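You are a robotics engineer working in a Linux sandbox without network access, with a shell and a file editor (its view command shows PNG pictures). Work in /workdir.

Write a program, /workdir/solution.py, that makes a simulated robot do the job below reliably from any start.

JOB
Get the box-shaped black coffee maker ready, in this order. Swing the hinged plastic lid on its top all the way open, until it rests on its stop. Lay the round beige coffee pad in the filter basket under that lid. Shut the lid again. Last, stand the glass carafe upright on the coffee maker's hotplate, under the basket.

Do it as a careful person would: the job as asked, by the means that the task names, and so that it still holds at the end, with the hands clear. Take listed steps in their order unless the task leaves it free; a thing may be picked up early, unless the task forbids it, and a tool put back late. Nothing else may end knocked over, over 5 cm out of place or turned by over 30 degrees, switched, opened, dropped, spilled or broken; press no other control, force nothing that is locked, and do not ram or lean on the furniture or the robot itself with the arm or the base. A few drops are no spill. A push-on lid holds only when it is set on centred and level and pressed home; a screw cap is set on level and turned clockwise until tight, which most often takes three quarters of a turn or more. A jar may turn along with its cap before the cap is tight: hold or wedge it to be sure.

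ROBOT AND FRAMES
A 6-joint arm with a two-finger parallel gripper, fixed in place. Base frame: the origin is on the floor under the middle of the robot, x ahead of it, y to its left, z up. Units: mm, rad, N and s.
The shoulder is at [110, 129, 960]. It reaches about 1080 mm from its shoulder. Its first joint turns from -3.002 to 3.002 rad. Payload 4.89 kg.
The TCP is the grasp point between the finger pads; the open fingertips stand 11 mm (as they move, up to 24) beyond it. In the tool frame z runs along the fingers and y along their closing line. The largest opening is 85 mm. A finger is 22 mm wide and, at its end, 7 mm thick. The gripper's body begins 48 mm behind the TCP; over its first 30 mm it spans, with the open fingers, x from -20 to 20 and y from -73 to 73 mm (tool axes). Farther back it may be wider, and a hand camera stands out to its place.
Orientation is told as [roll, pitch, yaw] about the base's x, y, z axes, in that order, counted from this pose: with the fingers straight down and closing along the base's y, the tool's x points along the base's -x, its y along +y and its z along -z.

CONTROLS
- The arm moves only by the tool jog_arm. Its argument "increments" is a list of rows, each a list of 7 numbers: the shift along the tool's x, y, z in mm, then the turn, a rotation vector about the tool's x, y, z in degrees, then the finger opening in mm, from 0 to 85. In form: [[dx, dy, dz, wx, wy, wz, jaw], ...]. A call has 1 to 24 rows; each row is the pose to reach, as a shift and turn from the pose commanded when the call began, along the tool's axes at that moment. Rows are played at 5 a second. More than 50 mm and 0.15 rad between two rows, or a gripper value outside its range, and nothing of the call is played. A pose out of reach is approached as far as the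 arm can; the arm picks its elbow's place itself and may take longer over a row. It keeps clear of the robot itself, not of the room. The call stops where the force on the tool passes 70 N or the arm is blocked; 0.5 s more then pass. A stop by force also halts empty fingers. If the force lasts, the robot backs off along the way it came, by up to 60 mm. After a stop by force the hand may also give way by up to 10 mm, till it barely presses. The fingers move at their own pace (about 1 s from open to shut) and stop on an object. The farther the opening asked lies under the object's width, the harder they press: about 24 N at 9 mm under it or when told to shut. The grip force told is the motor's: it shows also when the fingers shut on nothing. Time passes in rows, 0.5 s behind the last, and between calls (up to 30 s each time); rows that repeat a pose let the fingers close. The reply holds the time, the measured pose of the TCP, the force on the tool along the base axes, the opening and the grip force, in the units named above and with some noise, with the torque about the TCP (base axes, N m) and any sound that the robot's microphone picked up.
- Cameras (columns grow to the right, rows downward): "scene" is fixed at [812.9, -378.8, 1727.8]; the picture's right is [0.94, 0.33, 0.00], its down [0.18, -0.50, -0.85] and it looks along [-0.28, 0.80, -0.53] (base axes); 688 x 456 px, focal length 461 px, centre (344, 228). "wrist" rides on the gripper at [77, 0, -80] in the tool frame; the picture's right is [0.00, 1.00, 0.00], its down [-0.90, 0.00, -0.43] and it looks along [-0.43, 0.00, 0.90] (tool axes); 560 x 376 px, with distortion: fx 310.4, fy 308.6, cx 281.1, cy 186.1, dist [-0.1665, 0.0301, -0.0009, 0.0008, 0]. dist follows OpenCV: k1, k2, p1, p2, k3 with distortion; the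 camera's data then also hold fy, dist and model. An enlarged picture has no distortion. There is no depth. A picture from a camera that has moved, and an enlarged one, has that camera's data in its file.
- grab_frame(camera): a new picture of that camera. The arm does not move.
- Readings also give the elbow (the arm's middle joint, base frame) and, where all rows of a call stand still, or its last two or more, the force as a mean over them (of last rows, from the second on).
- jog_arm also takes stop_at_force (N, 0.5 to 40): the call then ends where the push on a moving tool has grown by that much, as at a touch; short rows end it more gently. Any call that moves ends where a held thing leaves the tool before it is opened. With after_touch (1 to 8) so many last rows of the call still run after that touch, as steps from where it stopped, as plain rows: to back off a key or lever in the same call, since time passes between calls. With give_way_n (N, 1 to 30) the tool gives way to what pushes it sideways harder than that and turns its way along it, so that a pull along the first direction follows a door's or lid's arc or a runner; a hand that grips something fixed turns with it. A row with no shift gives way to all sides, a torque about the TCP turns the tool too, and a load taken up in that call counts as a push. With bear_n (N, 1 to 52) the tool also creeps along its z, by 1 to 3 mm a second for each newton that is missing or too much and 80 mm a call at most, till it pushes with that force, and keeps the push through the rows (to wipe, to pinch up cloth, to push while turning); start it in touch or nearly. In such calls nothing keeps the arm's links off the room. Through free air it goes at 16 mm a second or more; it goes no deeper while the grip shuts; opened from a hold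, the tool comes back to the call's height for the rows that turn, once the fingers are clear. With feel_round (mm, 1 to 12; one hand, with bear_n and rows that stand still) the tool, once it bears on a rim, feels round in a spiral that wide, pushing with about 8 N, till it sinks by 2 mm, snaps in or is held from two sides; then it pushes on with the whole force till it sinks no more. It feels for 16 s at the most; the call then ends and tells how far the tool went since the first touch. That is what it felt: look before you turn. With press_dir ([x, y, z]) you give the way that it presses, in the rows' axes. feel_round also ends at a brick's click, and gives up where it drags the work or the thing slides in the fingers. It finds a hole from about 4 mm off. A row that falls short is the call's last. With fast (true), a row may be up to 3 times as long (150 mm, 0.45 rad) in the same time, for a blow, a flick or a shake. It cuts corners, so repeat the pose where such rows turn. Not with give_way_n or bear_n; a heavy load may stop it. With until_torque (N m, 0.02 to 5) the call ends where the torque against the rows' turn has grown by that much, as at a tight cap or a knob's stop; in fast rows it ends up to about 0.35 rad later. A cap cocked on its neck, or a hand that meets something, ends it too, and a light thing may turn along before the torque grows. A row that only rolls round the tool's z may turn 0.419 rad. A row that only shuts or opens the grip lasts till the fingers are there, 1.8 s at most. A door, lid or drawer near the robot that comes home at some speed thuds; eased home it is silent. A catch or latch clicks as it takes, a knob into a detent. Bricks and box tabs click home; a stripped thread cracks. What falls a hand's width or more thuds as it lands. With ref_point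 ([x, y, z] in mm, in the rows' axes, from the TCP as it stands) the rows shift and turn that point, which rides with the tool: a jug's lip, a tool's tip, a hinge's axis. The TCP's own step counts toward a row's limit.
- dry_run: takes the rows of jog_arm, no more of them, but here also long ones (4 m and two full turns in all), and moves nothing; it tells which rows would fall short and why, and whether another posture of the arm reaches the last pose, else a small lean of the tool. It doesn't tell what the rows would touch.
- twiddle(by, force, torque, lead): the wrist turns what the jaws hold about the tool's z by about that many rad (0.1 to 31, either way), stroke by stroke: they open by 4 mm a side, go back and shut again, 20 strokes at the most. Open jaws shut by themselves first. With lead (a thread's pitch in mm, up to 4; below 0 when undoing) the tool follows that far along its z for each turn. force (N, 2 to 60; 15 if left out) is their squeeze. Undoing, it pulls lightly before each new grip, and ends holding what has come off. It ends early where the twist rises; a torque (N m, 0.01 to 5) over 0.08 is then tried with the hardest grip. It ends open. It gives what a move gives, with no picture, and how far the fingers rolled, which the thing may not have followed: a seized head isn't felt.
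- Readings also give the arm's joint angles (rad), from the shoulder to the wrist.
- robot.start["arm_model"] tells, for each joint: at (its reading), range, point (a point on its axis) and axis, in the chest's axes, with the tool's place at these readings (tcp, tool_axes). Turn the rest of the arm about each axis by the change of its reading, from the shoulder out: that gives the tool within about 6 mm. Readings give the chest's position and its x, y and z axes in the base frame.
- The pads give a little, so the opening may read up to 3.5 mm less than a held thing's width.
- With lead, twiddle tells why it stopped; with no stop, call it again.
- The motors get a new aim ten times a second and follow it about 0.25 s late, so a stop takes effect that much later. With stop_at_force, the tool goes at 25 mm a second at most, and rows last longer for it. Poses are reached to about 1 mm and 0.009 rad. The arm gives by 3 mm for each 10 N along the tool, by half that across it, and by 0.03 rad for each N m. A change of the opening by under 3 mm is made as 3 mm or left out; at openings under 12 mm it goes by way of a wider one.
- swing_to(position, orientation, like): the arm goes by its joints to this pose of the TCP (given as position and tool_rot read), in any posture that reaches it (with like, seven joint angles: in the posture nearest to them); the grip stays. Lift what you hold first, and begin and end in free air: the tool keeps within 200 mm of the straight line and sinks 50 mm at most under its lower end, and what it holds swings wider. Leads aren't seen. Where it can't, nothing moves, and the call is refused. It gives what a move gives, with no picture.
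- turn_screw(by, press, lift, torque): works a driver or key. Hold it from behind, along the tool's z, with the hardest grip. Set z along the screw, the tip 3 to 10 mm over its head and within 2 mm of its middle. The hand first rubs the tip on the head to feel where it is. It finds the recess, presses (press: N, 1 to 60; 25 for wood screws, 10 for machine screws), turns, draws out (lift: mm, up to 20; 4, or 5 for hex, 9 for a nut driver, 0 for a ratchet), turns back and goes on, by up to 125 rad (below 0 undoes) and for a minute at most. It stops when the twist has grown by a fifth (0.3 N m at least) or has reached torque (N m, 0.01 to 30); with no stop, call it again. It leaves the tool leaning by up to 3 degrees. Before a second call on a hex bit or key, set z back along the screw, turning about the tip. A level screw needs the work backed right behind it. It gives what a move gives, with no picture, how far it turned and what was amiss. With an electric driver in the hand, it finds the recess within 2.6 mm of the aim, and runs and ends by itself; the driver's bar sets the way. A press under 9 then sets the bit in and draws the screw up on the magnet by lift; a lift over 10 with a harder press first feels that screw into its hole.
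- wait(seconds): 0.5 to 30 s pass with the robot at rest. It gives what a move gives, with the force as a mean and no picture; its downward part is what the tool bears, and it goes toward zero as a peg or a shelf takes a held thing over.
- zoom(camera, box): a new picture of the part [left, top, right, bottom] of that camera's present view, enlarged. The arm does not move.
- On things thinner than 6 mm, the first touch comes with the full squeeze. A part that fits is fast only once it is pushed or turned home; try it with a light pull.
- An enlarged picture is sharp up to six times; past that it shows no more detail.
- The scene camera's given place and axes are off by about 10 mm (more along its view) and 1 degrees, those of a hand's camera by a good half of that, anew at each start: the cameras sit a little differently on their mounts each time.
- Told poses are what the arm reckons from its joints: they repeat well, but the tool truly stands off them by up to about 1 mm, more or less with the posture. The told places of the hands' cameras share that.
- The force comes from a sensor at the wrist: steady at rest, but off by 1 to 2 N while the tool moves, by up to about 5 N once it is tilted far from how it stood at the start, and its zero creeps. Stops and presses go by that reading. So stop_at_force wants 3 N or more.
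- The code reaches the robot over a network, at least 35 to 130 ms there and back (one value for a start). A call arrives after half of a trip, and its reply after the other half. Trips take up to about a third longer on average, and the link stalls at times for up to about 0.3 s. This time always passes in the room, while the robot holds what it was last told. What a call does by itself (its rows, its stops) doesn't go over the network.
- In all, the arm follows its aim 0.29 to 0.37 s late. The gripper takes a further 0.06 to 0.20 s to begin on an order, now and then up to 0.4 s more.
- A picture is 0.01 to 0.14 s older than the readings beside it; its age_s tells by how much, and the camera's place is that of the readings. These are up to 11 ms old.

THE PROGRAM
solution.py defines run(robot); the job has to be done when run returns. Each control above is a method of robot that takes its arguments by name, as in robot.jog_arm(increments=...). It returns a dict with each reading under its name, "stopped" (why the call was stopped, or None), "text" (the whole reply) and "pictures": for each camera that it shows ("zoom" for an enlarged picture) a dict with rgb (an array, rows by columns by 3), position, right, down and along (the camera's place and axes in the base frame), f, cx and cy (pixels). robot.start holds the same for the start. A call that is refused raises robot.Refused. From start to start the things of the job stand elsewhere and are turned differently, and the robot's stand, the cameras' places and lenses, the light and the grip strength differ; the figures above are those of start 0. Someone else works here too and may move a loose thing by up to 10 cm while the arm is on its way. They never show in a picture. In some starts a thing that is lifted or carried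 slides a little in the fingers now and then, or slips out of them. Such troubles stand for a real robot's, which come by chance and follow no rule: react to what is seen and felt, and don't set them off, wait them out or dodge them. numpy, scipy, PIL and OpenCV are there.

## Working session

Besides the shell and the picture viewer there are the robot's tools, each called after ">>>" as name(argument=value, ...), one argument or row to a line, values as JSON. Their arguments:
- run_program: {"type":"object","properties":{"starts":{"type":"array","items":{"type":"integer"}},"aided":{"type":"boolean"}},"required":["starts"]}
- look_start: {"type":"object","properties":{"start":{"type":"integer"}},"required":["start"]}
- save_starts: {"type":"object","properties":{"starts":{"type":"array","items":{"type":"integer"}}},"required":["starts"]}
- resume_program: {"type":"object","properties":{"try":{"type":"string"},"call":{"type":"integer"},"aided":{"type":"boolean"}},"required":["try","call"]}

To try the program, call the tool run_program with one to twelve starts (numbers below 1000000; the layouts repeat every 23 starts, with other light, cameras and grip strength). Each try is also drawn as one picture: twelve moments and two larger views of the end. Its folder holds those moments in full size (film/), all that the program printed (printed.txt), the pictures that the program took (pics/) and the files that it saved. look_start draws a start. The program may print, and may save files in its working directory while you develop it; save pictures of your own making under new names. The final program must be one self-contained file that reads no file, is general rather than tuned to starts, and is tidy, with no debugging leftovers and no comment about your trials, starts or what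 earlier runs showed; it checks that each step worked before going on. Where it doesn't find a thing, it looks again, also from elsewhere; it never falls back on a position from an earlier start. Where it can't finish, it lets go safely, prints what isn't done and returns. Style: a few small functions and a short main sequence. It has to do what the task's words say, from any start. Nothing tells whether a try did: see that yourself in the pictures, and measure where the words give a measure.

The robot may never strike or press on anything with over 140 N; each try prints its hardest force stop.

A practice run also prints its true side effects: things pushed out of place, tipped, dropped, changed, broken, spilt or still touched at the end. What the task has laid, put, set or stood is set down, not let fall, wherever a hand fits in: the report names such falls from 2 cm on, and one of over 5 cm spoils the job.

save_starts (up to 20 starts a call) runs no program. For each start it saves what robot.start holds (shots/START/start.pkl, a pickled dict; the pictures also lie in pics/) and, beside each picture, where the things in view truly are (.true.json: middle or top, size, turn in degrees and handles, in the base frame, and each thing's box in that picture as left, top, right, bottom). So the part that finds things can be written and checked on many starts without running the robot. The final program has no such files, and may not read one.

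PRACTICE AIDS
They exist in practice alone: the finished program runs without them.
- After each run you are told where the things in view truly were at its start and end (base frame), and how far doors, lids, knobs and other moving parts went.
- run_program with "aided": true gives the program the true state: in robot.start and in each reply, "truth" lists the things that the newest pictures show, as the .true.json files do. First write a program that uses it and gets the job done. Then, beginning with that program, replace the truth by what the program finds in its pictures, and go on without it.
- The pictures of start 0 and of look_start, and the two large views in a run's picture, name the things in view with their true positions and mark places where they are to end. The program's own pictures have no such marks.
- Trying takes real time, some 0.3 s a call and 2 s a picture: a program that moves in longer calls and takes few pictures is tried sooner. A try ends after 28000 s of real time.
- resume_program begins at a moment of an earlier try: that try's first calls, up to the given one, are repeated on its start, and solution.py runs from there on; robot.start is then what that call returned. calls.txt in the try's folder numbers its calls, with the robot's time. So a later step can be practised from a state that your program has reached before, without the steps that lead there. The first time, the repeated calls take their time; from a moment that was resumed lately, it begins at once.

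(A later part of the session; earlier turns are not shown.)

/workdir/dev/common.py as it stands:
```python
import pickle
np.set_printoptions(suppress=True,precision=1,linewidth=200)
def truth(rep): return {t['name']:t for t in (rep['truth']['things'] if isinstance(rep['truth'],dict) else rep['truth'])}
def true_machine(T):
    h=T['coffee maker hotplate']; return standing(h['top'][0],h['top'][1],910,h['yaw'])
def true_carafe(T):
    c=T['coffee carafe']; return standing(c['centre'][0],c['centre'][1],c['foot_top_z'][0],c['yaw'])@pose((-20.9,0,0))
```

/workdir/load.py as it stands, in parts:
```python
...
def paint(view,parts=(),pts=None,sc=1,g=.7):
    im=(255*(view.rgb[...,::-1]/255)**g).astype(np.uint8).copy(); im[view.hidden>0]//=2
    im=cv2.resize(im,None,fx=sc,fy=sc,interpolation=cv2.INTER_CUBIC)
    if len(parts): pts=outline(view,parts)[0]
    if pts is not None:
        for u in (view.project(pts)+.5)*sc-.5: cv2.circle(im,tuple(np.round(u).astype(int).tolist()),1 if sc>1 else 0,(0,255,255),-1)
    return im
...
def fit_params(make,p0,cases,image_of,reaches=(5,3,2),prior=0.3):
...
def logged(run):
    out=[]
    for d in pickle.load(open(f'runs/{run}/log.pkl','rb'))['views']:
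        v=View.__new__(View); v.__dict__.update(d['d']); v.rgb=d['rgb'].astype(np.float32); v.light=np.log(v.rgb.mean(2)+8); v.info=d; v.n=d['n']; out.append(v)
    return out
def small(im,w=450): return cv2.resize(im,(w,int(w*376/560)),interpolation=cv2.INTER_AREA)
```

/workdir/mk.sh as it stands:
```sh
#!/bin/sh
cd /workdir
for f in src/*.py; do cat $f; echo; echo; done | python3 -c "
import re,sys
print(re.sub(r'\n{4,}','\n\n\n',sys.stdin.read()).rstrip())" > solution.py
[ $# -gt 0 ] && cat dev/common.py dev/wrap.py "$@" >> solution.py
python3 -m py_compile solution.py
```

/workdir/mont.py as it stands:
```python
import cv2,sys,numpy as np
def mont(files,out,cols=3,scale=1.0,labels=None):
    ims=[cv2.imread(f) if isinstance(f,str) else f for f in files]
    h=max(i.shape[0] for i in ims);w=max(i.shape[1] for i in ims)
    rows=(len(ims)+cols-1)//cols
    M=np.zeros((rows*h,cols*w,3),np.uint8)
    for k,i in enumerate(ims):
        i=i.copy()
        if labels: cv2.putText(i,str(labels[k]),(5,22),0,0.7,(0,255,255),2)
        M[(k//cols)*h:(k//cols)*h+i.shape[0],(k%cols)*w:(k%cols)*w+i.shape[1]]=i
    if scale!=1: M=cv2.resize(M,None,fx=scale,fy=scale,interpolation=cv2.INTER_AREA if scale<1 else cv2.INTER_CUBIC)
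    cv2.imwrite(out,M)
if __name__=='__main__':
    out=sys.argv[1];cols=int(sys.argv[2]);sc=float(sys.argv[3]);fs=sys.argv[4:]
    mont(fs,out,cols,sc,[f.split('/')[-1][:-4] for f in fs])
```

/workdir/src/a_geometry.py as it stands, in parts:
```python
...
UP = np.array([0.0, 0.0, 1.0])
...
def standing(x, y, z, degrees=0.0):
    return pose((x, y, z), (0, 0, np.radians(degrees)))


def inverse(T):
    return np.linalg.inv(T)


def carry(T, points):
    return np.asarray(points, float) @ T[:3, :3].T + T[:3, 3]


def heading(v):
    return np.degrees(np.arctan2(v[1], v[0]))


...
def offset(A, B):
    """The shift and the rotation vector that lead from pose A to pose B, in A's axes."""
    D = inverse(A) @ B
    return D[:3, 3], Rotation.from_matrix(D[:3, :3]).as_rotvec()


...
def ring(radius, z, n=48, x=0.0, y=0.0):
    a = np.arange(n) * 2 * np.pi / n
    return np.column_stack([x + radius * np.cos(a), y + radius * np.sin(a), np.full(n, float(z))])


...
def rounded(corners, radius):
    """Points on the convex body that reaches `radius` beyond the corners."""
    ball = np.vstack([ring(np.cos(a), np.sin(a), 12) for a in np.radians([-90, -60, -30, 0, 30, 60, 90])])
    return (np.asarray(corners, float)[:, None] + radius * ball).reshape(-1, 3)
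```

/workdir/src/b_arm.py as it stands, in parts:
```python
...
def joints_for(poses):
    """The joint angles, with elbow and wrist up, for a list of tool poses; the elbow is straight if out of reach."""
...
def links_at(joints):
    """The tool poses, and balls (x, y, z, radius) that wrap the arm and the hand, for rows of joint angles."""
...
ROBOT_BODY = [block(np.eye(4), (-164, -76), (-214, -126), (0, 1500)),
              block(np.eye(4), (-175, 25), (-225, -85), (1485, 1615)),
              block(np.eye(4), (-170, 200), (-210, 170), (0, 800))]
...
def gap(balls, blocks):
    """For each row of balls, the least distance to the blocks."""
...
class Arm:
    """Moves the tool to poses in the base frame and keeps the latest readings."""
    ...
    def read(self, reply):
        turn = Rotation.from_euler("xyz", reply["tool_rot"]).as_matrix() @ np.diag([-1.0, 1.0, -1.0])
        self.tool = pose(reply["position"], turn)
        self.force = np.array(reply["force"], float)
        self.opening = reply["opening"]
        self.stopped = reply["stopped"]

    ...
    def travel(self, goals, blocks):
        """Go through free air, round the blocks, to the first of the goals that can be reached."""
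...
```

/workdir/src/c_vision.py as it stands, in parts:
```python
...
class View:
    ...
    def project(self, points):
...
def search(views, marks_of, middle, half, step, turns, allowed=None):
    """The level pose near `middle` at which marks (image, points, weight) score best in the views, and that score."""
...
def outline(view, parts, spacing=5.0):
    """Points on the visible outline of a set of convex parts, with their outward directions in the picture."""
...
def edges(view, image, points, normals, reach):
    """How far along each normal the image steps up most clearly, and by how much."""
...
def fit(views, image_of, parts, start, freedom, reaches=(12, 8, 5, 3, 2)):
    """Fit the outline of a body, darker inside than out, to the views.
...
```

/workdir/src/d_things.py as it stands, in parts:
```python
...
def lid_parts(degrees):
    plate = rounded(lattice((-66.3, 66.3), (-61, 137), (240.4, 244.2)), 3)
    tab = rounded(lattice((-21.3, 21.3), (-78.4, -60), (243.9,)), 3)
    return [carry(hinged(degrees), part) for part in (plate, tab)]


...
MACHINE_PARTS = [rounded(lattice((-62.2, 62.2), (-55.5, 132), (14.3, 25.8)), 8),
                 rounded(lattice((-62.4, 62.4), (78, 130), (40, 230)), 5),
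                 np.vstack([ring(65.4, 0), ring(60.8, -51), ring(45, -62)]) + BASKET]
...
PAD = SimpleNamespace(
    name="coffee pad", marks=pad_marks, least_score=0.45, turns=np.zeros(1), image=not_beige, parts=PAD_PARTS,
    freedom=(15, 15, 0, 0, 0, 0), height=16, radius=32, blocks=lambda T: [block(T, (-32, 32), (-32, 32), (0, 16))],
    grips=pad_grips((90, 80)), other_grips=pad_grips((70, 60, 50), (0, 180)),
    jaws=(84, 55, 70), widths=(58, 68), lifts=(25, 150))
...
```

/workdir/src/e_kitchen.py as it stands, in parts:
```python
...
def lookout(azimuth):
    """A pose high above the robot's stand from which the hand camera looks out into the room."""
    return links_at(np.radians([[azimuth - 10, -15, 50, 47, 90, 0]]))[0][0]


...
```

>>> run_program(
  starts=[1,3,16,17,22],
  aided=true,
)

```text
start 1: the program ran to its end; ended at 256 s after 148 calls; force stops 0; side effects: none; picture: runs/022_start1/film.png
truly, at the start (base frame, mm): coffee maker lid middle [442.0, 668.0, 1152.0], turned to -0.0 degrees (shut 0.0, open 88.0); coffee pad middle [785.0, 423.0, 918.0], turned 169.0 degrees; coffee carafe middle [1089.0, 82.0, 966.0], turned -19.0 degrees; coffee maker hotplate top [442.0, 632.0, 948.0], turned 0.0 degrees
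truly, at the end (base frame, mm): coffee maker lid middle [443.0, 646.0, 1152.0], turned to -0.0 degrees (shut 0.0, open 88.0); coffee carafe middle [443.0, 587.0, 1003.0], turned -90.0 degrees; coffee maker hotplate top [442.0, 610.0, 947.0], turned 0.0 degrees; coffee maker power switch middle [477.0, 531.0, 926.0], turned to -0.0 degrees (shut 0.0, open 50.0); coffee maker middle [443.0, 647.0, 1030.0], turned 0.0 degrees; coffee tray middle [344.0, 628.0, 918.0], turned -1.0 degrees; kettle lid middle [267.0, 618.0, 1130.0], turned to -0.0 degrees (shut 0.0, open 82.0); kettle middle [239.0, 622.0, 1029.0], turned 173.0 degrees; kettle base middle [270.0, 618.0, 926.0], turned 173.0 degrees; mug middle [535.0, 808.0, 1399.0], turned 68.0 degrees; mug middle [640.0, 808.0, 1399.0], turned 68.0 degrees; mug middle [442.0, 809.0, 1399.0], turned 110.0 degrees; coffee maker cord middle [419.0, 895.0, 927.0]
truly, parts that move: coffee maker lid turns from 0 (shut) to 88 (open) degrees: -0 at the start, -0 to 88 on the way, -0 at the end; coffee maker power switch turns from 0 (shut) to 50 (open) degrees: -0 at the start, -0 to -0 on the way, -0 at the end; toaster browning dial turns from 0 (shut) to 250 (open) degrees: 100 at the start, 100 to 100 on the way, 100 at the end; kettle lid turns from 0 (shut) to 82 (open) degrees: -0 at the start, -0 to -0 on the way, -0 at the end; tea cupboard teaspoon drawer slides from 0 (shut) to 400 (open) mm: 0 at the start, 0 to 0 on the way, 0 at the end; hand soap dispenser pump slides from 0 (shut) to 15 (open) mm: -0 at the start, -0 to -0 on the way, -0 at the end; toaster cancel button slides from 0 (shut) to 2 (open) mm: -0 at the start, -0 to -0 on the way, -0 at the end; toaster lever slides from 0 (shut) to 76 (open)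 mm: -0 at the start, -0 to -0 on the way, -0 at the end
[22] measure_machine lid 0.1 in room [ 6.9 15.1 -0.2] 0.2 sh 0.85 true -0.0 err [ 0.9 -0.9 -0.2] 0.2
[41] measure_machine lid 73.7 in room [  0.4 -28.1  -0.6] -0.9 sh 0.92 true 73.8 err [ 1.4 -1.  -0.6] 0.4
[54] measure_machine lid 87.5 in room [  0.5 -23.   -0.3] -0.3 sh 0.93 true 88.0 err [ 1.5 -1.9 -0.3] -0.0
[56] locate pad found False seen True sh 0.28
[60] locate afe [ 1.5 -0.6  0. ] 0.0 sh 0.97
[64] locate pad [-0.2 -1.8  0. ] sh 0.78
[74] take pad True pitch 90 open 63.6 0.66/1/2 0.50/1/2 0.46/1/2 0.48/1/2
[80] set_down at +11.8 pad [-1.2 -0.2  0.7]
[82] locate pad [-0.   1.9 -0.3] sh 1.00
[96] measure_machine lid -0.0 in room [  0.2 -22.9   0.5] -0.5 sh 0.77 true -0.0 err [ 1.2 -1.8  0.5] -0.2
[102] carafe_on_hotplate afe found False seen True sh 0.20
[106] locate afe [ 2.  -0.5  0. ] -0.2 sh 0.94
[116] take afe True pitch 44 open 9.2 0.94/0/2 0.96/1/2 0.83/1/2 0.70/2/2
[122] set_down at +3.5 afe [-5.2  5.1  5.5] -0.5 tilt 5
[125] locate afe [ 0.7 -1.7  0. ] -0.8 sh 0.87
[135] take afe True pitch 30 open 13.6 0.93/3/2 0.82/4/2 0.67/7/2 0.75/2/2
[142] set_down at +1.7 afe [ 0.3  1.6 12.2] -0.4 tilt 5
[148] carafe_on_hotplate afe [ 2.  -1.5  1.5] -1.5 sh 0.80 off [ 1.8 -1.7 38. ] -91.3
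The coffee maker is ready.

start 3: the program ran to its end; ended at 388 s after 208 calls; force stops 0; side effects: none; picture: runs/022_start3/film.png
truly, at the start (base frame, mm): coffee maker lid middle [784.0, 160.0, 1152.0], turned to -0.0 degrees (shut 0.0, open 88.0); coffee pad middle [924.0, -331.0, 918.0], turned -51.0 degrees; coffee carafe middle [649.0, -674.0, 966.0], turned 16.0 degrees; coffee maker hotplate top [760.0, 135.0, 948.0], turned -45.0 degrees
truly, at the end (base frame, mm): coffee maker lid middle [771.0, 145.0, 1152.0], turned to -0.0 degrees (shut 0.0, open 88.0); coffee carafe middle [522.0, -588.0, 966.0], turned 63.0 degrees; crockery cupboard cutlery drawer middle [649.0, -683.0, 749.0], slid to 0.0 (shut 0.0, open 440.0)
truly, parts that move: coffee maker lid turns from 0 (shut) to 88 (open) degrees: -0 at the start, -0 to 88 on the way, -0 at the end; coffee maker power switch turns from 0 (shut) to 50 (open) degrees: -0 at the start, -0 to -0 on the way, -0 at the end; toaster browning dial turns from 0 (shut) to 250 (open) degrees: 100 at the start, 100 to 100 on the way, 100 at the end; kettle lid turns from 0 (shut) to 82 (open) degrees: -0 at the start, -0 to -0 on the way, -0 at the end; tea cupboard teaspoon drawer slides from 0 (shut) to 400 (open) mm: 0 at the start, 0 to 0 on the way, 0 at the end; hand soap dispenser pump slides from 0 (shut) to 15 (open) mm: -0 at the start, -0 to -0 on the way, -0 at the end; toaster lever slides from 0 (shut) to 76 (open) mm: -0 at the start, -0 to -0 on the way, -0 at the end; kettle switch turns from 0 (shut) to 14 (open) degrees: 0 at the start, 0 to 0 on the way, 0 at the end
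80 open 63.2 0.54/0/1 0.52/1/1 0.51/0/1 0.52/0/1
[80] set_down at +10.7 pad [-0.9  0.8  1. ]
[82] locate pad [1.  2.7 0.4] sh 0.96
[96] measure_machine lid 0.2 in room [ -0.1 -20.3  -0. ] -0.9 sh 0.81 true -0.0 err [ 0.1  0.5 -0. ] 0.7
[102] carafe_on_hotplate afe found False seen True sh 0.21
[106] locate afe [0.5 0.8 0. ] 0.0 sh 0.89
[116] take afe True pitch 71 open 7.2 0.85/1/1 0.88/1/1 0.82/1/1 0.72/0/1
[122] set_down at +0.0 afe [-1.3  4.   0.3] 4.2 tilt 3
[125] locate afe [0.8 0.8 0. ] 0.2 sh 0.90
   [126] ["out of reach, approached as far as the arm can: row 16 (row 16: the arm would meet the robot's body; short by 6.0 mm and 0.035 rad)"] [-0.634, 0.525, 0.0, 1.482, 2.227, 2.545, 1.227]
stand_carafe: the arm fell short
[135] measure_machine lid 0.2 in room [  0.1 -20.4  -0.2] -1.0 sh 0.86 true -0.0 err [ 0.4  0.4 -0.2] 0.6
[141] carafe_on_hotplate afe found False seen True sh 0.20
[145] locate afe [0.6 0.8 0. ] 0.3 sh 0.93
   [146] ["out of reach, approached as far as the arm can: row 16 (row 16: the arm would meet the robot's body; short by 6.0 mm and 0.035 rad)"] [-0.635, 0.525, 0.0, 1.487, 2.246, 2.543, 1.215]
stand_carafe: the arm fell short
[155] measure_machine lid 0.3 in room [ -0.4 -19.8  -0.3] -0.9 sh 0.82 true -0.0 err [-0.2  1.  -0.3] 0.7
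[161] carafe_on_hotplate afe found False seen True sh 0.19
[165] locate afe [0.6 1.2 0. ] 0.2 sh 0.92
   [166] ["out of reach, approached as far as the arm can: row 16 (row 16: the arm would meet the robot's body; short by 6.0 mm and 0.035 rad)"] [-0.632, 0.524, 0.0, 1.487, 2.241, 2.543, 1.225]
stand_carafe: the arm fell short
[175] measure_machine lid 0.3 in room [ -0.3 -19.9  -0.5] -0.9 sh 0.84 true -0.0 err [-0.   0.9 -0.5] 0.7
[181] carafe_on_hotplate afe found False seen True sh 0.19
[185] locate afe [0.7 1.  0. ] 0.2 sh 0.91
   [186] ["out of reach, approached as far as the arm can: row 16 (row 16: the arm would meet the robot's body; short by 13.0 mm and 0.087 rad)"] [-0.635, 0.522, 0.0, 1.492, 2.251, 2.538, 1.206]
stand_carafe: the arm fell short
[195] measure_machine lid 0.3 in room [ -0.5 -20.   -0.5] -0.9 sh 0.82 true -0.0 err [-0.3  0.8 -0.5] 0.7
[201] carafe_on_hotplate afe found False seen True sh 0.23
[205] locate afe [0.3 1.  0. ] 0.3 sh 0.91
   [206] ["out of reach, approached as far as the arm can: row 16 (row 16: the arm would meet the robot's body; short by 7.0 mm and 0.052 rad)"] [-0.634, 0.525, 0.0, 1.489, 2.246, 2.546, 1.22]
stand_carafe: the arm fell short
Not done: stand_carafe

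start 16: the program ran to its end; ended at 286 s after 172 calls; force stops 0; side effects: none; picture: runs/022_start16/film.png
truly, at the start (base frame, mm): coffee maker lid middle [442.0, 618.0, 1152.0], turned to -0.0 degrees (shut 0.0, open 88.0); coffee pad middle [983.0, 381.0, 918.0], turned -124.0 degrees; coffee carafe middle [821.0, 274.0, 966.0], turned -103.0 degrees; coffee maker hotplate top [442.0, 582.0, 948.0], turned 0.0 degrees
truly, at the end (base frame, mm): coffee maker lid middle [443.0, 599.0, 1152.0], turned to -0.0 degrees (shut 0.0, open 88.0); coffee carafe middle [443.0, 537.0, 1003.0], turned -90.0 degrees; coffee maker hotplate top [442.0, 563.0, 947.0], turned -1.0 degrees; coffee maker power switch middle [476.0, 484.0, 926.0], turned to -0.0 degrees (shut 0.0, open 50.0); coffee maker middle [443.0, 600.0, 1030.0], turned -1.0 degrees; kettle lid middle [267.0, 566.0, 1130.0], turned to -0.0 degrees (shut 0.0, open 82.0); coffee tray middle [344.0, 581.0, 918.0], turned -1.0 degrees; kettle middle [239.0, 571.0, 1029.0], turned 170.0 degrees; kettle base middle [270.0, 566.0, 926.0], turned 170.0 degrees; mug middle [640.0, 758.0, 1399.0], turned 68.0 degrees; mug middle [535.0, 758.0, 1399.0], turned 68.0 degrees; mug middle [442.0, 759.0, 1399.0], turned 110.0 degrees
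truly, parts that move: coffee maker lid turns from 0 (shut) to 88 (open) degrees: -0 at the start, -0 to 88 on the way, -0 at the end; coffee maker power switch turns from 0 (shut) to 50 (open) degrees: -0 at the start, -0 to -0 on the way, -0 at the end; toaster browning dial turns from 0 (shut) to 250 (open) degrees: 100 at the start, 100 to 100 on the way, 100 at the end; kettle lid turns from 0 (shut) to 82 (open) degrees: -0 at the start, -0 to -0 on the way, -0 at the end; tea cupboard teaspoon drawer slides from 0 (shut) to 400 (open) mm: 0 at the start, 0 to 0 on the way, 0 at the end; hand soap dispenser pump slides from 0 (shut) to 15 (open) mm: -0 at the start, -0 to -0 on the way, -0 at the end; toaster lever slides from 0 (shut) to 76 (open) mm: -0 at the start, -0 to -0 on the way, -0 at the end; toaster cancel button slides from 0 (shut) to 2 (open) mm: -0 at the start, -0 to -0 on the way, -0 at the end
[22] measure_machine lid -0.1 in room [ 6.9 23.5 -0.1] 0.3 sh 0.86 true -0.0 err [ 0.9  1.5 -0.1] 0.3
   [33] ["out of reach, approached as far as the arm can: row 1 (row 1: the arm can't take that pose from this posture; short by 0.0 mm and 0.07 rad)"] [0.695, 0.278, 0.0, 1.265, 1.571, 1.541, 0.712]
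[41] measure_machine lid 73.4 in room [  0.4 -21.9  -0. ] -1.1 sh 0.94 true 74.3 err [ 1.4  2.6 -0. ] 0.3
[54] measure_machine lid 87.0 in room [  1.2 -19.3   0.3] -0.5 sh 0.92 true 88.0 err [2.2 1.2 0.3] 0.8
[56] locate pad found False seen True sh 0.26
[60] locate afe [1.1 0.7 0. ] 0.3 sh 0.86
[64] locate pad [-0.1 -0.2  0. ] sh 0.67
[67] locate afe [1.  0.4 0. ] 0.3 sh 0.88
[77] take afe True pitch 30 open 13.2 0.89/3/1 0.89/3/1 0.92/3/1 0.90/4/1
[83] set_down at +-0.7 afe [ 0.4  0.4 -0.4] -0.3
[86] locate afe [0.6 0.2 0. ] 0.2 sh 0.90
[89] locate pad [-0.4 -0.1  0. ] sh 0.64
[99] take pad True pitch 60 open 63.6 0.65/0/0 0.58/0/0 0.59/0/0 0.58/0/0
[105] set_down at +16.1 pad [0.7 0.2 1.3] tilt 1
[108] locate pad [ 0.1 -0.3  0. ] sh 0.67
[118] take pad True pitch 90 open 64.0 0.66/0/0 0.53/0/0 0.48/1/0 0.51/1/0
[124] set_down at +10.0 pad [0.9 0.2 0.2]
[126] locate pad [0.1 3.2 0.3] sh 0.96
[139] measure_machine lid 0.0 in room [ -0.  -19.2  -0.3] -0.6 sh 0.84 true -0.0 err [ 1.   1.4 -0.3] 0.8
[145] carafe_on_hotplate afe found False seen True sh 0.17
[149] locate afe [0.5 0.4 0. ] 0.2 sh 0.88
[159] take afe True pitch 30 open 13.2 0.86/4/1 0.88/3/1 0.79/3/1 0.88/3/1
[166] set_down at +7.9 afe [-0.4  4.4 11. ] -0.0 tilt 4
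[172] carafe_on_hotplate afe [ 2.9 -0.3  0.7] -1.4 sh 0.73 off [ 2.9 -6.7 38. ] -91.2
The coffee maker is ready.

start 17: the program ran to its end; ended at 183 s after 84 calls; force stops 0; side effects: none; picture: runs/022_start17/film.png
truly, at the start (base frame, mm): coffee maker lid middle [608.0, 124.0, 1152.0], turned to -0.0 degrees (shut 0.0, open 88.0); coffee pad middle [780.0, -489.0, 918.0], turned -126.0 degrees; coffee carafe middle [670.0, -676.0, 966.0], turned 118.0 degrees; coffee maker hotplate top [583.0, 99.0, 948.0], turned -45.0 degrees; mug middle [567.0, 345.0, 1399.0], turned 135.0 degrees; mug middle [650.0, 283.0, 1399.0], turned 55.0 degrees; mug middle [708.0, 224.0, 1399.0], turned 65.0 degrees; kettle lid middle [457.0, 218.0, 1130.0], turned to -0.0 degrees (shut 0.0, open 82.0); mug middle [773.0, 158.0, 1399.0], turned 23.0 degrees
truly, at the end (base frame, mm): coffee maker lid middle [647.0, 182.0, 1235.0], turned to 48.9 degrees (shut 0.0, open 88.0); coffee pad middle [780.0, -489.0, 918.0], turned -126.0 degrees; filter basket top [602.0, 138.0, 1090.0], turned -46.0 degrees; coffee carafe middle [670.0, -676.0, 966.0], turned 118.0 degrees; coffee maker hotplate top [601.0, 137.0, 948.0], turned -46.0 degrees; mug middle [775.0, 158.0, 1399.0], turned 22.0 degrees; mug middle [711.0, 222.0, 1399.0], turned 75.0 degrees; mug middle [848.0, 83.0, 1399.0], turned 23.0 degrees; mug middle [656.0, 287.0, 1399.0], turned 62.0 degrees; kettle lid middle [475.0, 287.0, 1130.0], turned to -0.0 degrees (shut 0.0, open 82.0); coffee maker middle [627.0, 163.0, 1031.0], turned -46.0 degrees; coffee maker power switch middle [569.0, 57.0, 926.0], turned to -0.0 degrees (shut 0.0, open 50.0); mug middle [567.0, 345.0, 1399.0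], turned 135.0 degrees; mug middle [814.0, 316.0, 1403.0], turned 35.0 degrees; mug middle [885.0, 245.0, 1403.0], turned 35.0 degrees; coffee tray middle [537.0, 209.0, 918.0], turned -46.0 degrees
truly, parts that move: coffee maker lid turns from 0 (shut) to 88 (open) degrees: -0 at the start, -0 to 87.9 on the way, 48.9 at the end; kettle lid turns from 0 (shut) to 82 (open) degrees: -0 at the start, -0 to -0 on the way, -0 at the end; coffee maker power switch turns from 0 (shut) to 50 (open) degrees: -0 at the start, -0 to -0 on the way, -0 at the end; toaster browning dial turns from 0 (shut) to 250 (open) degrees: 100 at the start, 100 to 100 on the way, 100 at the end; tea cupboard teaspoon drawer slides from 0 (shut) to 400 (open) mm: 0 at the start, 0 to 0 on the way, 0 at the end; hand soap dispenser pump slides from 0 (shut) to 15 (open) mm: -0 at the start, -0 to -0 on the way, -0 at the end
[23] measure_machine lid 0.1 in room [ 4.8 23.  -0.3] -0.6 sh 0.84 true -0.0 err [-1.2  1.9 -0.3] 0.4
[43] measure_machine lid 72.3 in room [ -0.1 -25.8   5. ] -0.7 sh 0.86 true 74.6 err [-0.4 -2.   5. ] -0.3
[58] measure_machine lid 85.9 in room [  0.9 -15.    2.6] -0.1 sh 0.85 true 87.9 err [0.5 0.3 2.6] 0.3
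open_lid: the lid is short of its stop
   [60] ["out of reach, approached as far as the arm can: row 3 (row 3: the arm can't take that pose from this posture; short by 5.0 mm and 0.0 rad)"] [-2.306, -0.738, 0.0, 1.33, -0.054, 1.302, -2.794]
[68] measure_machine lid 85.7 in room [  0.6 -14.7   2.6] -0.2 sh 0.84 true 87.9 err [0.2 0.6 2.6] 0.2
open_lid: the basket's wall was missed
   [75] ["out of reach, approached as far as the arm can: row 5 (row 5: the arm would meet the robot's body; short by 4.0 mm and 0.035 rad)"] [-2.93, -1.192, 0.0, 0.641, -0.482, 1.71, -2.571]
   [76] ["out of reach, approached as far as the arm can: row 1 (row 1: the arm would meet the robot's body; short by 19.0 mm and 0.14 rad)"] [-2.93, -1.192, 0.0, 0.642, -0.482, 1.71, -2.571]
open_lid: the arm fell short
   [79] ['out of reach, approached as far as the arm can: row 1 (row 1: joint 1, 3 at its end (1 is at the shoulder); short by 11.0 mm and 0.087 rad)'] [-2.946, -0.841, 0.0, 0.021, -0.754, 1.709, -2.587]
open_lid: the arm fell short
   [81] ['out of reach, approached as far as the arm can: row 1 (row 1: joint 1, 3 at its end (1 is at the shoulder); short by 4.0 mm and 0.0 rad)'] [-2.948, -0.841, 0.0, 0.021, -0.752, 1.709, -2.588]
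   [82] ['out of reach, approached as far as the arm can: row 1 (row 1: joint 1, 3 at its end (1 is at the shoulder); short by 7.0 mm and 0.052 rad)'] [-2.958, -0.845, 0.0, 0.023, -0.749, 1.717, -2.646]
open_lid: the arm fell short
   [84] ['out of reach, approached as far as the arm can: row 1 (row 1: joint 1, 3 at its end (1 is at the shoulder); short by 4.0 mm and 0.0 rad)'] [-2.96, -0.843, 0.0, 0.019, -0.749, 1.717, -2.646]
Not done: open_lid, lay_pad, shut_lid, stand_carafe

start 22: the program ran to its end; ended at 408 s after 247 calls; force stops 0; side effects: none; picture: runs/022_start22/film.png
truly, at the start (base frame, mm): coffee maker lid middle [537.0, 407.0, 1152.0], turned to -0.0 degrees (shut 0.0, open 88.0); coffee pad middle [726.0, -283.0, 918.0], turned -31.0 degrees; coffee carafe middle [522.0, -345.0, 966.0], turned -72.0 degrees; coffee maker hotplate top [512.0, 382.0, 948.0], turned -45.0 degrees
truly, at the end (base frame, mm): coffee maker lid middle [524.0, 393.0, 1152.0], turned to -0.0 degrees (shut 0.0, open 88.0); coffee carafe middle [484.0, 354.0, 1003.0], turned -135.0 degrees; coffee maker hotplate top [499.0, 368.0, 947.0], turned -45.0 degrees; coffee maker power switch middle [467.0, 288.0, 926.0], turned to -0.0 degrees (shut 0.0, open 50.0); coffee maker middle [525.0, 394.0, 1030.0], turned -45.0 degrees; coffee tray middle [442.0, 450.0, 918.0], turned -46.0 degrees; kettle lid middle [378.0, 496.0, 1130.0], turned to -0.0 degrees (shut 0.0, open 82.0); mug middle [777.0, 367.0, 1399.0], turned 23.0 degrees; mug middle [703.0, 441.0, 1399.0], turned 23.0 degrees; kettle middle [361.0, 518.0, 1029.0], turned 127.0 degrees; kettle base middle [380.0, 493.0, 926.0], turned 127.0 degrees; mug middle [639.0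, 509.0, 1399.0], turned 64.0 degrees; dessert bowl middle [879.0, 179.0, 1385.0], turned -73.0 degrees; dessert bowl middle [879.0, 179.0, 1409.0], turned -34.0 degrees; coffee maker cord middle [683.0, 586.0, 927.0]; mug middle [579.0, 566.0, 1399.0], turned 55.0 degrees
truly, parts that move: coffee maker lid turns from 0 (shut) to 88 (open) degrees: -0 at the start, -0 to 88 on the way, -0 at the end; coffee maker power switch turns from 0 (shut) to 50 (open) degrees: -0 at the start, -0 to -0 on the way, -0 at the end; toaster browning dial turns from 0 (shut) to 250 (open) degrees: 100 at the start, 100 to 100 on the way, 100 at the end; toaster cancel button slides from 0 (shut) to 2 (open) mm: -0 at the start, -0 to -0 on the way, -0 at the end; crockery cupboard cutlery drawer slides from 0 (shut) to 440 (open) mm: 0 at the start, 0 to 0 on the way, 0 at the end; kettle lid turns from 0 (shut) to 82 (open) degrees: -0 at the start, -0 to -0 on the way, -0 at the end; tea cupboard teaspoon drawer slides from 0 (shut) to 400 (open) mm: 0 at the start, 0 to 0 on the way, 0 at the end; hand soap dispenser pump slides from 0 (shut) to 15 (open) mm: -0 at the start, -0 to -0 on the way, -0 at the end
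] measure_machine lid 0.0 in room [ 2.8 15.1  1. ] 2.8 sh 0.79 true -0.0 err [-0.6  2.2  1. ] -0.2
   [33] ["out of reach, approached as far as the arm can: row 1 (row 1: the arm can't take that pose from this posture; short by 0.0 mm and 0.087 rad)"] [0.419, -0.03, 0.0, 1.62, 1.644, 1.553, 1.223]
[41] measure_machine lid 74.1 in room [  2.5 -23.5   0.8] 0.5 sh 0.90 true 74.3 err [1.7 2.8 0.8] 1.3
[54] measure_machine lid 87.6 in room [  3.7 -18.4   0.6] 1.6 sh 0.89 true 88.0 err [2.3 2.9 0.6] 1.4
[56] locate pad found False seen True sh 0.28
[60] locate afe found False seen True sh 0.38
[65] locate afe [ 2.4 -0.2  0. ] -0.0 sh 0.90
[69] locate pad [1.4 1.5 0. ] sh 0.60
[79] take pad True pitch 90 open 62.7 0.58/1/2 0.48/1/2 0.45/1/2 0.50/1/2
[86] set_down at +10.4 pad [1.3 0.5 1.4]
[88] locate pad [2.  5.1 0.6] sh 0.92
[102] measure_machine lid 0.1 in room [  1.5 -18.9   0.4] 0.2 sh 0.78 true -0.0 err [0.1 2.4 0.4] 0.0
[108] carafe_on_hotplate afe found False seen True sh 0.21
[112] locate afe [ 2.  -0.3  0. ] -0.1 sh 0.88
[122] take afe True pitch 71 open 4.8 0.81/0/2 0.86/1/2 0.86/1/2 0.90/1/2
   [124] stop: row 2: the force on the [-1.0, -1.1, 0.8] 3.3
[129] set_down at +30.5 afe [-14.8  -5.3  36.9] -8.1 tilt 7
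stand_carafe: the arm was stopped on its way
[138] measure_machine lid 0.1 in room [  1.5 -18.7   0.7] 1.0 sh 0.83 true -0.0 err [0.1 2.6 0.7] 0.7
[144] carafe_on_hotplate afe found False seen True sh 0.19
[149] locate afe [ 2.4 -0.3  0. ] 0.2 sh 0.87
[159] take afe True pitch 71 open 4.8 0.83/0/2 0.88/1/2 0.88/1/2 0.89/1/2
   [161] stop: row 2: the force on the [-1.1, 0.6, -0.5] 2.9
stand_carafe: the arm was stopped on its way
[170] measure_machine lid 0.1 in room [  1.1 -18.3   0.3] 0.3 sh 0.73 true -0.0 err [-0.3  3.   0.3] 0.1
[176] carafe_on_hotplate afe found False seen True sh 0.21
[181] locate afe found False seen True sh 0.38
[186] locate afe [ 1.8 -0.3  0. ] 0.3 sh 0.88
[196] take afe True pitch 71 open 5.3 0.79/1/2 0.81/1/2 0.82/1/2 0.79/1/2
[202] set_down at +1.4 afe [0.8 1.8 1.9] -1.3 tilt 3
[205] locate afe [ 1.5 -0.4  0. ] 0.3 sh 0.86
[215] take afe True pitch 71 open 4.8 0.75/1/2 0.83/1/2 0.79/1/2 0.84/1/2
[221] set_down at +0.4 afe [3.1 1.8 2.3] -1.2 tilt 2
[224] locate afe [ 1.6 -0.3  0. ] 0.3 sh 0.88
[234] take afe True pitch 30 open 13.6 0.90/2/2 0.91/2/2 0.76/2/2 0.84/1/2
[241] set_down at +0.3 afe [1.5 2.1 2.8] 0.1
[247] carafe_on_hotplate afe [2.2 0.7 1.3] -0.5 sh 0.73 off [ 0.7 -0.6 38. ] -90.5
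The coffee maker is ready.
```

```bash
cd /workdir && cat dev/e6.py; cat > t.py <<'E'
exec(open('load.py').read())
V=logged('022_start17'); print([v.n for v in V]); ims=[]
for v in V:
    q=joints_for(v.info['tool'])[0]; a=425*np.sin(q[1])+392*np.sin(q[1]+q[2])+100*np.cos(q[1]+q[2]-q[3])
    T=v.info['truth']; R=v.info['room']
    if R is None: continue
    c=inverse(R)@v.camera
    print(v.n,np.degrees(q).round(),round(a),'cam',c[:3,3].round(),'az',round(heading(c[:3,2])),'pitch',round(np.degrees(np.arcsin(-c[2,2]))), 'mount',offset(v.told,v.camera)[0],np.degrees(offset(v.told,v.camera)[1]))
    if 'coffee maker hotplate' in T and 15<v.n<60 and len(ims)<6 and v.focal[0]>330:
        M=true_machine(T); ims.append(small(paint(v,[carry(M,p) for p in MACHINE_PARTS+lid_parts(T['coffee maker lid']['now'])],sc=2),450))
mont(ims,'v/a.png',3)
E
python3 t.py
```

```text
import re
def run(robot):
    arm=Arm(robot); r=robot.wait(seconds=.5); arm.read(r)
    q=joints_for(arm.tool)[0]
    def dry(qs):
        poses=links_at(qs)[0]
        rows=[[*offset(arm.tool,T)[0].tolist(),*np.degrees(offset(arm.tool,T)[1]).tolist(),85] for T in poses]
        t=robot.dry_run(increments=rows)['text']
        m=re.search(r'short: row ([\d, ]+)\(row \d+: ([^;]*)',t)
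        return ([np.degrees(qs[int(k)-1][:2]).round().tolist() for k in m.group(1).split(',')][:2],len(m.group(1).split(',')),m.group(2)) if m else t[:30]
    for q2 in (-70,-60,-50,-40,-30,-20,-10,0,15,30):
        a=q.copy(); a[0]=np.radians(-40); b=a.copy(); b[1]=np.radians(q2); c=b.copy(); c[0]=np.radians(-135)
        print(q2,dry(np.vstack([np.linspace(q,a,3)[1:],np.linspace(a,b,4)[1:],np.linspace(b,c,20)[1:]])))
[3, 6, 8, 10, 12, 14, 16, 20, 23, 39, 43, 54, 58, 64, 68]
6 [-54.  -6.  84.  88.  87. -17.] 441 cam [ 106. -363.  394.] az 7 pitch 55 mount [0. 0. 0.] [-0. -0.  0.]
8 [-30.  24.  68.  93. 110.  12.] 667 cam [ 251. -178.  261.] az -29 pitch 55 mount [0. 0. 0.] [-0. -0.  0.]
10 [-31.  -2.  94. 109. 117. -72.] 471 cam [ 168. -306.  380.] az 8 pitch 65 mount [-0. -0.  0.] [0. 0. 0.]
12 [-51.   7.  96. 121.  85. -14.] 529 cam [ 220. -349.  241.] az 7 pitch 45 mount [0. 0. 0.] [ 0.  0. -0.]
14 [-71.  27.  50.  65.  74. -50.] 670 cam [ 276. -573.  343.] az 51 pitch 55 mount [-0.  0.  0.] [-0.  0.  0.]
16 [-68.  14.  84.  92.  63.  44.] 588 cam [ 278. -392.  291.] az 8 pitch 75 mount [0. 0. 0.] [-0.  0.  0.]
20 [ -49.   16.   73.   49.   57. -148.] 589 cam [ 242. -272.  235.] az 130 pitch 15 mount [2.1 3.5 7.5] [ 0.1 -0.  -0.3]
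23 [ -73.  -43.  113.   56.   53. -111.] 172 cam [ -77. -328.  300.] az 78 pitch 25 mount [2.1 3.5 7.5] [ 0.1 -0.  -0.3]
39 [ -56.   33.   28.   18.   61. -152.] 645 cam [ 302. -369.  370.] az 130 pitch 15 mount [2.1 3.5 7.5] [ 0.1 -0.  -0.3]
43 [-126.  -44.   81.    1.   72. -156.] 19 cam [-150. -390.  438.] az 68 pitch 25 mount [2.1 3.5 7.5] [ 0.1 -0.  -0.3]
54 [ -56.   33.   26.   17.   61. -152.] 639 cam [ 299. -376.  383.] az 129 pitch 15 mount [2.1 3.5 7.5] [ 0.1 -0.  -0.3]
58 [-127.  -43.   78.    0.   72. -156.] 18 cam [-150. -391.  449.] az 68 pitch 25 mount [2.1 3.5 7.5] [ 0.1 -0.  -0.3]
64 [ -55.   34.   24.   16.   61. -152.] 647 cam [ 304. -360.  378.] az 130 pitch 15 mount [2.1 3.5 7.5] [ 0.1 -0.  -0.3]
68 [-128.  -44.   78.   -2.   72. -158.] 5 cam [-150. -380.  446.] az 68 pitch 25 mount [2.1 3.5 7.5] [ 0.1 -0.  -0.3]
```

View /workdir/v/a.png

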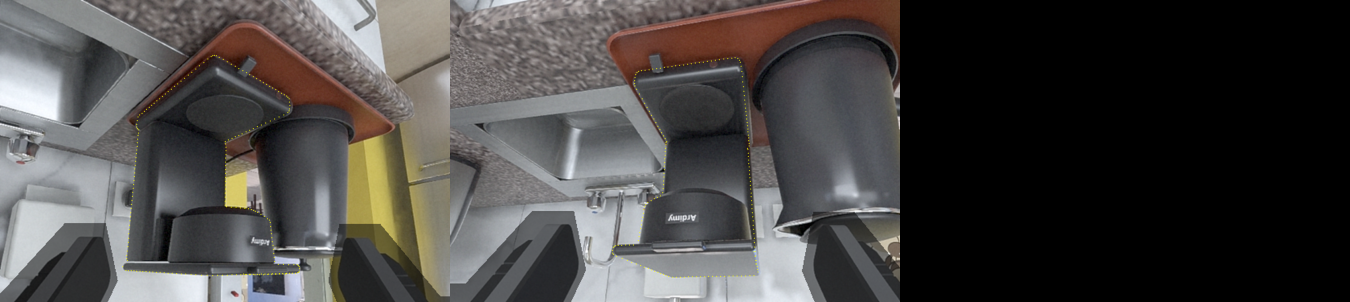

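```bash
cd /workdir && cat > t.py <<'E'
exec(open('load.py').read())
V={v.n:v for v in logged('022_start17')}; ims=[]
for n in (39,43,54,58):
    v=V[n]; T=v.info['truth']; M=true_machine(T); ims.append(small(paint(v,[carry(M,p) for p in MACHINE_PARTS+lid_parts(T['coffee maker lid']['now'])],sc=2),660))
k=0
for v in logged('022_start22'):
    T=v.info['truth']
    if 68<v.n<78 and 'coffee pad' in T and v.n in (69,77):
        P=standing(*T['coffee pad']['centre'][:2],910); E,sh=fit([v],PAD.image,PAD.parts,P,PAD.freedom,(8,5,3,2))
        pts,nn=outline(v,[carry(E,p) for p in PAD.parts]); s,st=edges(v,PAD.image(v),pts,nn,int(2*v.focal[0]/np.linalg.norm(E[:3,3]-v.camera[:3,3]))+2); print(v.n,v.focal,sh,s.round(1),(st*10).round())
        u=v.project(P[:3,3]+8*UP).astype(int); im=paint(v,[carry(E,p) for p in PAD.parts],sc=3); h=(150 if v.n==69 else 290); w=h*560//376; x,y=u*3
        ims.append(small(im[max(y-h,0):y+h,max(x-w,0):x+w],660))
mont(ims,'v/a.png',2)
E
python3 t.py
```

```text
69 [426.4 426.4] 0.6153846153846154 [0.8 0.5 0.5 1.5 1.5 1.5 2.4 2.5 2.5 2.5 2.5 2.5 2.5 2.5 2.5 2.5 2.5 2.5 2.5 2.5 2.5 2.2 2.3 2.  2.2 1.5 1.  0.8 0.5 0.3 0.6 0.3 0.3 0.5 0.3 0.2 0.  0.4 0.3 0.3 0.1 0.4 0.2 0.1 0.4 0.  0.  0.3 0.5
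 0.8 0.5 0.7] [4. 6. 6. 7. 6. 5. 7. 7. 7. 6. 6. 6. 5. 6. 5. 6. 6. 5. 5. 5. 6. 5. 5. 5. 5. 5. 5. 7. 7. 5. 4. 5. 5. 5. 5. 5. 5. 5. 6. 5. 4. 5. 5. 4. 4. 5. 5. 5. 5. 5. 4. 4.]
77 [310.4 308.6] 0.5 [ 2.5  2.5  3.5  3.5  3.5  3.5  3.5  3.5  4.5  4.5  3.5  4.5  4.5  4.5  4.5  4.5  4.5  4.5  4.5  4.5  4.5  4.5  4.5  4.5  4.5  4.5  4.5  4.5  4.5  4.5  4.5  4.3  4.5  4.5  4.4  3.5  3.5  3.5  3.2
  2.7  3.3  3.5  2.4  1.5  2.2  2.5  2.1  1.2  0.8  0.9  1.1  1.   0.9  0.6  0.5  0.1  0.   0.1  0.5  0.4  0.2 -0.3 -0.1  0.3  0.3 -0.  -0.4 -0.3  0.1  0.4 -0.2 -0.5 -0.4 -0.2  0.5  0.2  0.2 -0.
 -0.4 -0.3  0.5  0.4  0.3  0.   0.1  0.5  0.5  0.2  0.2  0.9  1.3  1.2  1.4  1.5  1.4  1.3  2.2  2.5] [6. 7. 7. 7. 7. 7. 6. 5. 6. 6. 5. 6. 6. 6. 7. 7. 6. 6. 6. 6. 6. 6. 7. 6. 6. 6. 5. 5. 6. 5. 5. 5. 6. 5. 6. 5. 5. 5. 5. 5. 6. 6. 6. 6. 6. 6. 7. 9. 8. 7. 8. 8. 9. 7. 7. 6. 7. 5. 5. 5. 6. 6. 6. 5. 5. 6.
 7. 6. 6. 5. 6. 6. 5. 5. 7. 7. 7. 6. 5. 5. 6. 6. 7. 6. 6. 5. 6. 8. 9. 8. 8. 7. 8. 8. 9. 7. 7. 6.]
```

View /workdir/v/a.png

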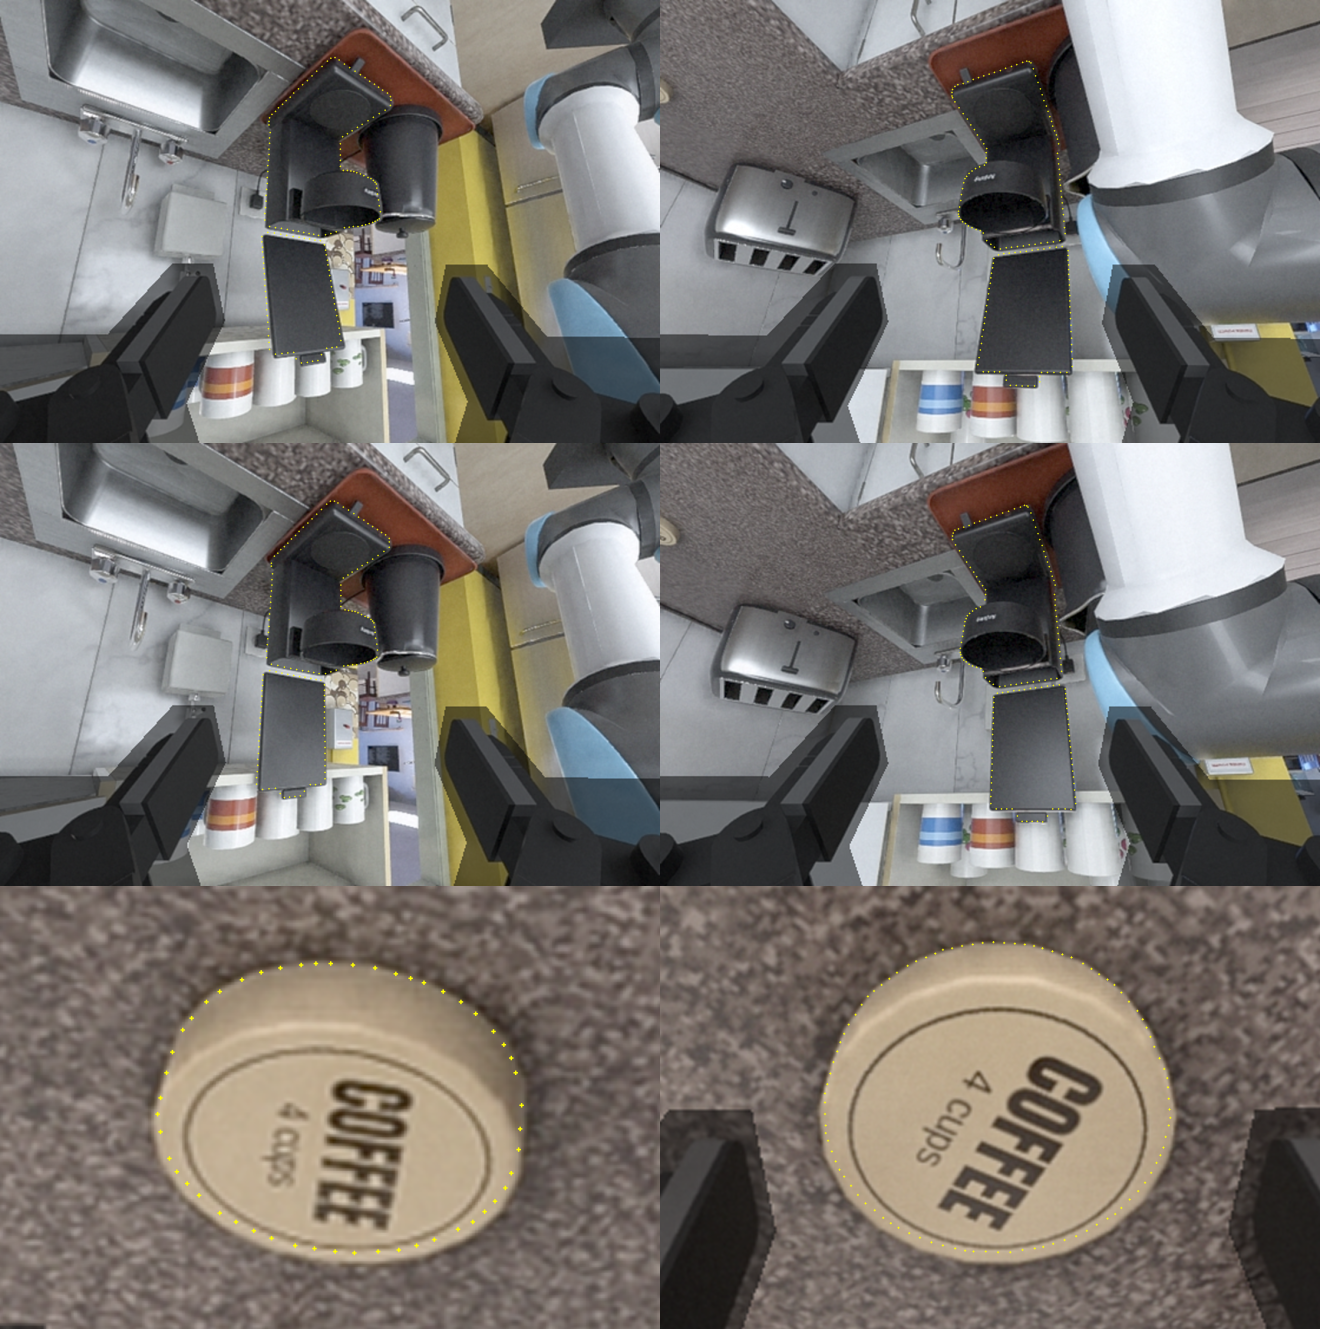

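```bash
cd /workdir && cat > dev/d2.py <<'E'
import re
def run(robot):
    arm=Arm(robot); arm.travel(lookout(10),[]); q=joints_for(arm.tool)[0]; rng=np.random.default_rng(1); out=[]
    def own(Q):
        b=links_at(Q)[1]; o=np.linalg.norm(b[:, :10, None, :3] - b[:, None, 14:, :3], axis=-1)
        return (o - b[:, :10, None, 3] - b[:, None, 14:, 3]).min((1, 2))
    def out_(Q): return 425*np.sin(Q[:,1])+392*np.sin(Q[:,1]+Q[:,2])+100*np.cos(Q[:,1]+Q[:,2]-Q[:,3])
    while len(out)<330:
        g=rng.uniform([-1.2,-.8,.4,0,.3,-2.95],[1.5,1.0,2.8,4.2,2.8,2.95])
        Q=np.linspace(q,g,200); o=own(Q); body=gap(links_at(Q)[1],ROBOT_BODY)
        if not -40<o.min()<25 or out_(Q).min()<70 or body.min()<10: continue
        i=max(np.argmax(o<50),30); Q=np.vstack([np.linspace(q,Q[i],10)[1:],np.linspace(Q[i],g,16)[1:]])
        rows=[[*offset(arm.tool,T)[0].tolist(),*np.degrees(offset(arm.tool,T)[1]).tolist(),85] for T in links_at(Q)[0]]
        try: t=robot.dry_run(increments=rows)['text']
        except robot.Refused: continue
        m=re.search(r'short: row ([\d, ]+)\(row \d+: ([^;]*)',t)
        out.append((Q,[int(k)-1 for k in m.group(1).split(',')] if m else [],m.group(2) if m else t))
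    pickle.dump(out,open('dry.pkl','wb')); print(len([o for o in out if o[1]]))
E
./mk.sh dev/d2.py
cat > t.py <<'E'
exec(open('load.py').read())
cases=[]
for r in ('022_start1','022_start3','022_start16','022_start22','020_start0','020_start13'):
    for v in logged(r):
        T=v.info['truth']
        if 'coffee pad' in T and v.info['opening']>80 and v.n>56:
            P=standing(*T['coffee pad']['centre'][:2],T['coffee pad']['foot_top_z'][0])
            d=np.linalg.norm(P[:3,3]-v.camera[:3,3]); u=v.project(P[:3,3])
            if d<340 and abs(u[0]-280)<150 and abs(u[1]-188)<140 and P[2,3]<915: cases.append((v,P))
print(len(cases))
make=lambda p:[rounded(np.vstack([ring(p[0],3,24),ring(p[1],p[2],24)]),3)]
p=np.array([28.5,28.5,13])
for it in range(3):
    F=[fit([v],PAD.image,make(p),P,PAD.freedom,(8,5,3,2)) for v,P in cases]
    print('shares',np.sort([f[1] for f in F]).round(2)*100,'err',np.abs([(f[0]-c[1])[:2,3] for f,c in zip(F,cases)]).max(0))
    np.set_printoptions(precision=2); p=fit_params(make,p,[(v,f[0]) for (v,_),f in zip(cases,F)],PAD.image,reaches=(3,2)); np.set_printoptions(precision=1)
E
python3 t.py
```

```text
33
shares [46. 47. 47. 48. 50. 50. 50. 50. 51. 51. 51. 53. 55. 58. 58. 59. 59. 59. 59. 61. 61. 62. 62. 63. 64. 64. 66. 68. 68. 71. 71. 78. 79.] err [2.1 1.8]
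[28.65 29.08 15.31] 0.29
[28.65 29.09 15.5 ] 0.29
shares [ 65.  98.  98.  98.  99.  99. 100. 100. 100. 100. 100. 100. 100. 100. 100. 100. 100. 100. 100. 100. 100. 100. 100. 100. 100. 100. 100. 100. 100. 100. 100. 100. 100.] err [1.8 1.8]
[28.7  29.12 15.43] 0.25
[28.7  29.12 15.42] 0.25
shares [ 65.  98.  98.  99.  99. 100. 100. 100. 100. 100. 100. 100. 100. 100. 100. 100. 100. 100. 100. 100. 100. 100. 100. 100. 100. 100. 100. 100. 100. 100. 100. 100. 100.] err [1.7 1.8]
[28.75 29.13 15.36] 0.24
[28.75 29.14 15.35] 0.24
```

>>> run_program(
  starts=[0],
  aided=true,
)

```text
start 0: the program ran to its end; ended at 53 s after 331 calls; force stops 0; side effects: none; picture: runs/023_start0/film.png
truly, at the start (base frame, mm): coffee maker lid middle [392.0, 668.0, 1152.0], turned to -0.0 degrees (shut 0.0, open 88.0); coffee pad middle [711.0, 399.0, 918.0], turned -24.0 degrees; coffee carafe middle [914.0, 310.0, 966.0], turned -160.0 degrees; coffee maker hotplate top [392.0, 632.0, 948.0], turned 0.0 degrees
truly, at the end (base frame, mm): coffee maker lid middle [392.0, 668.0, 1152.0], turned to -0.0 degrees (shut 0.0, open 88.0); coffee pad middle [711.0, 399.0, 918.0], turned -24.0 degrees; coffee carafe middle [914.0, 310.0, 966.0], turned -160.0 degrees; coffee maker hotplate top [392.0, 632.0, 948.0], turned 0.0 degrees
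truly, parts that move: coffee maker lid turns from 0 (shut) to 88 (open) degrees: -0 at the start, -0 to -0 on the way, -0 at the end
280
```

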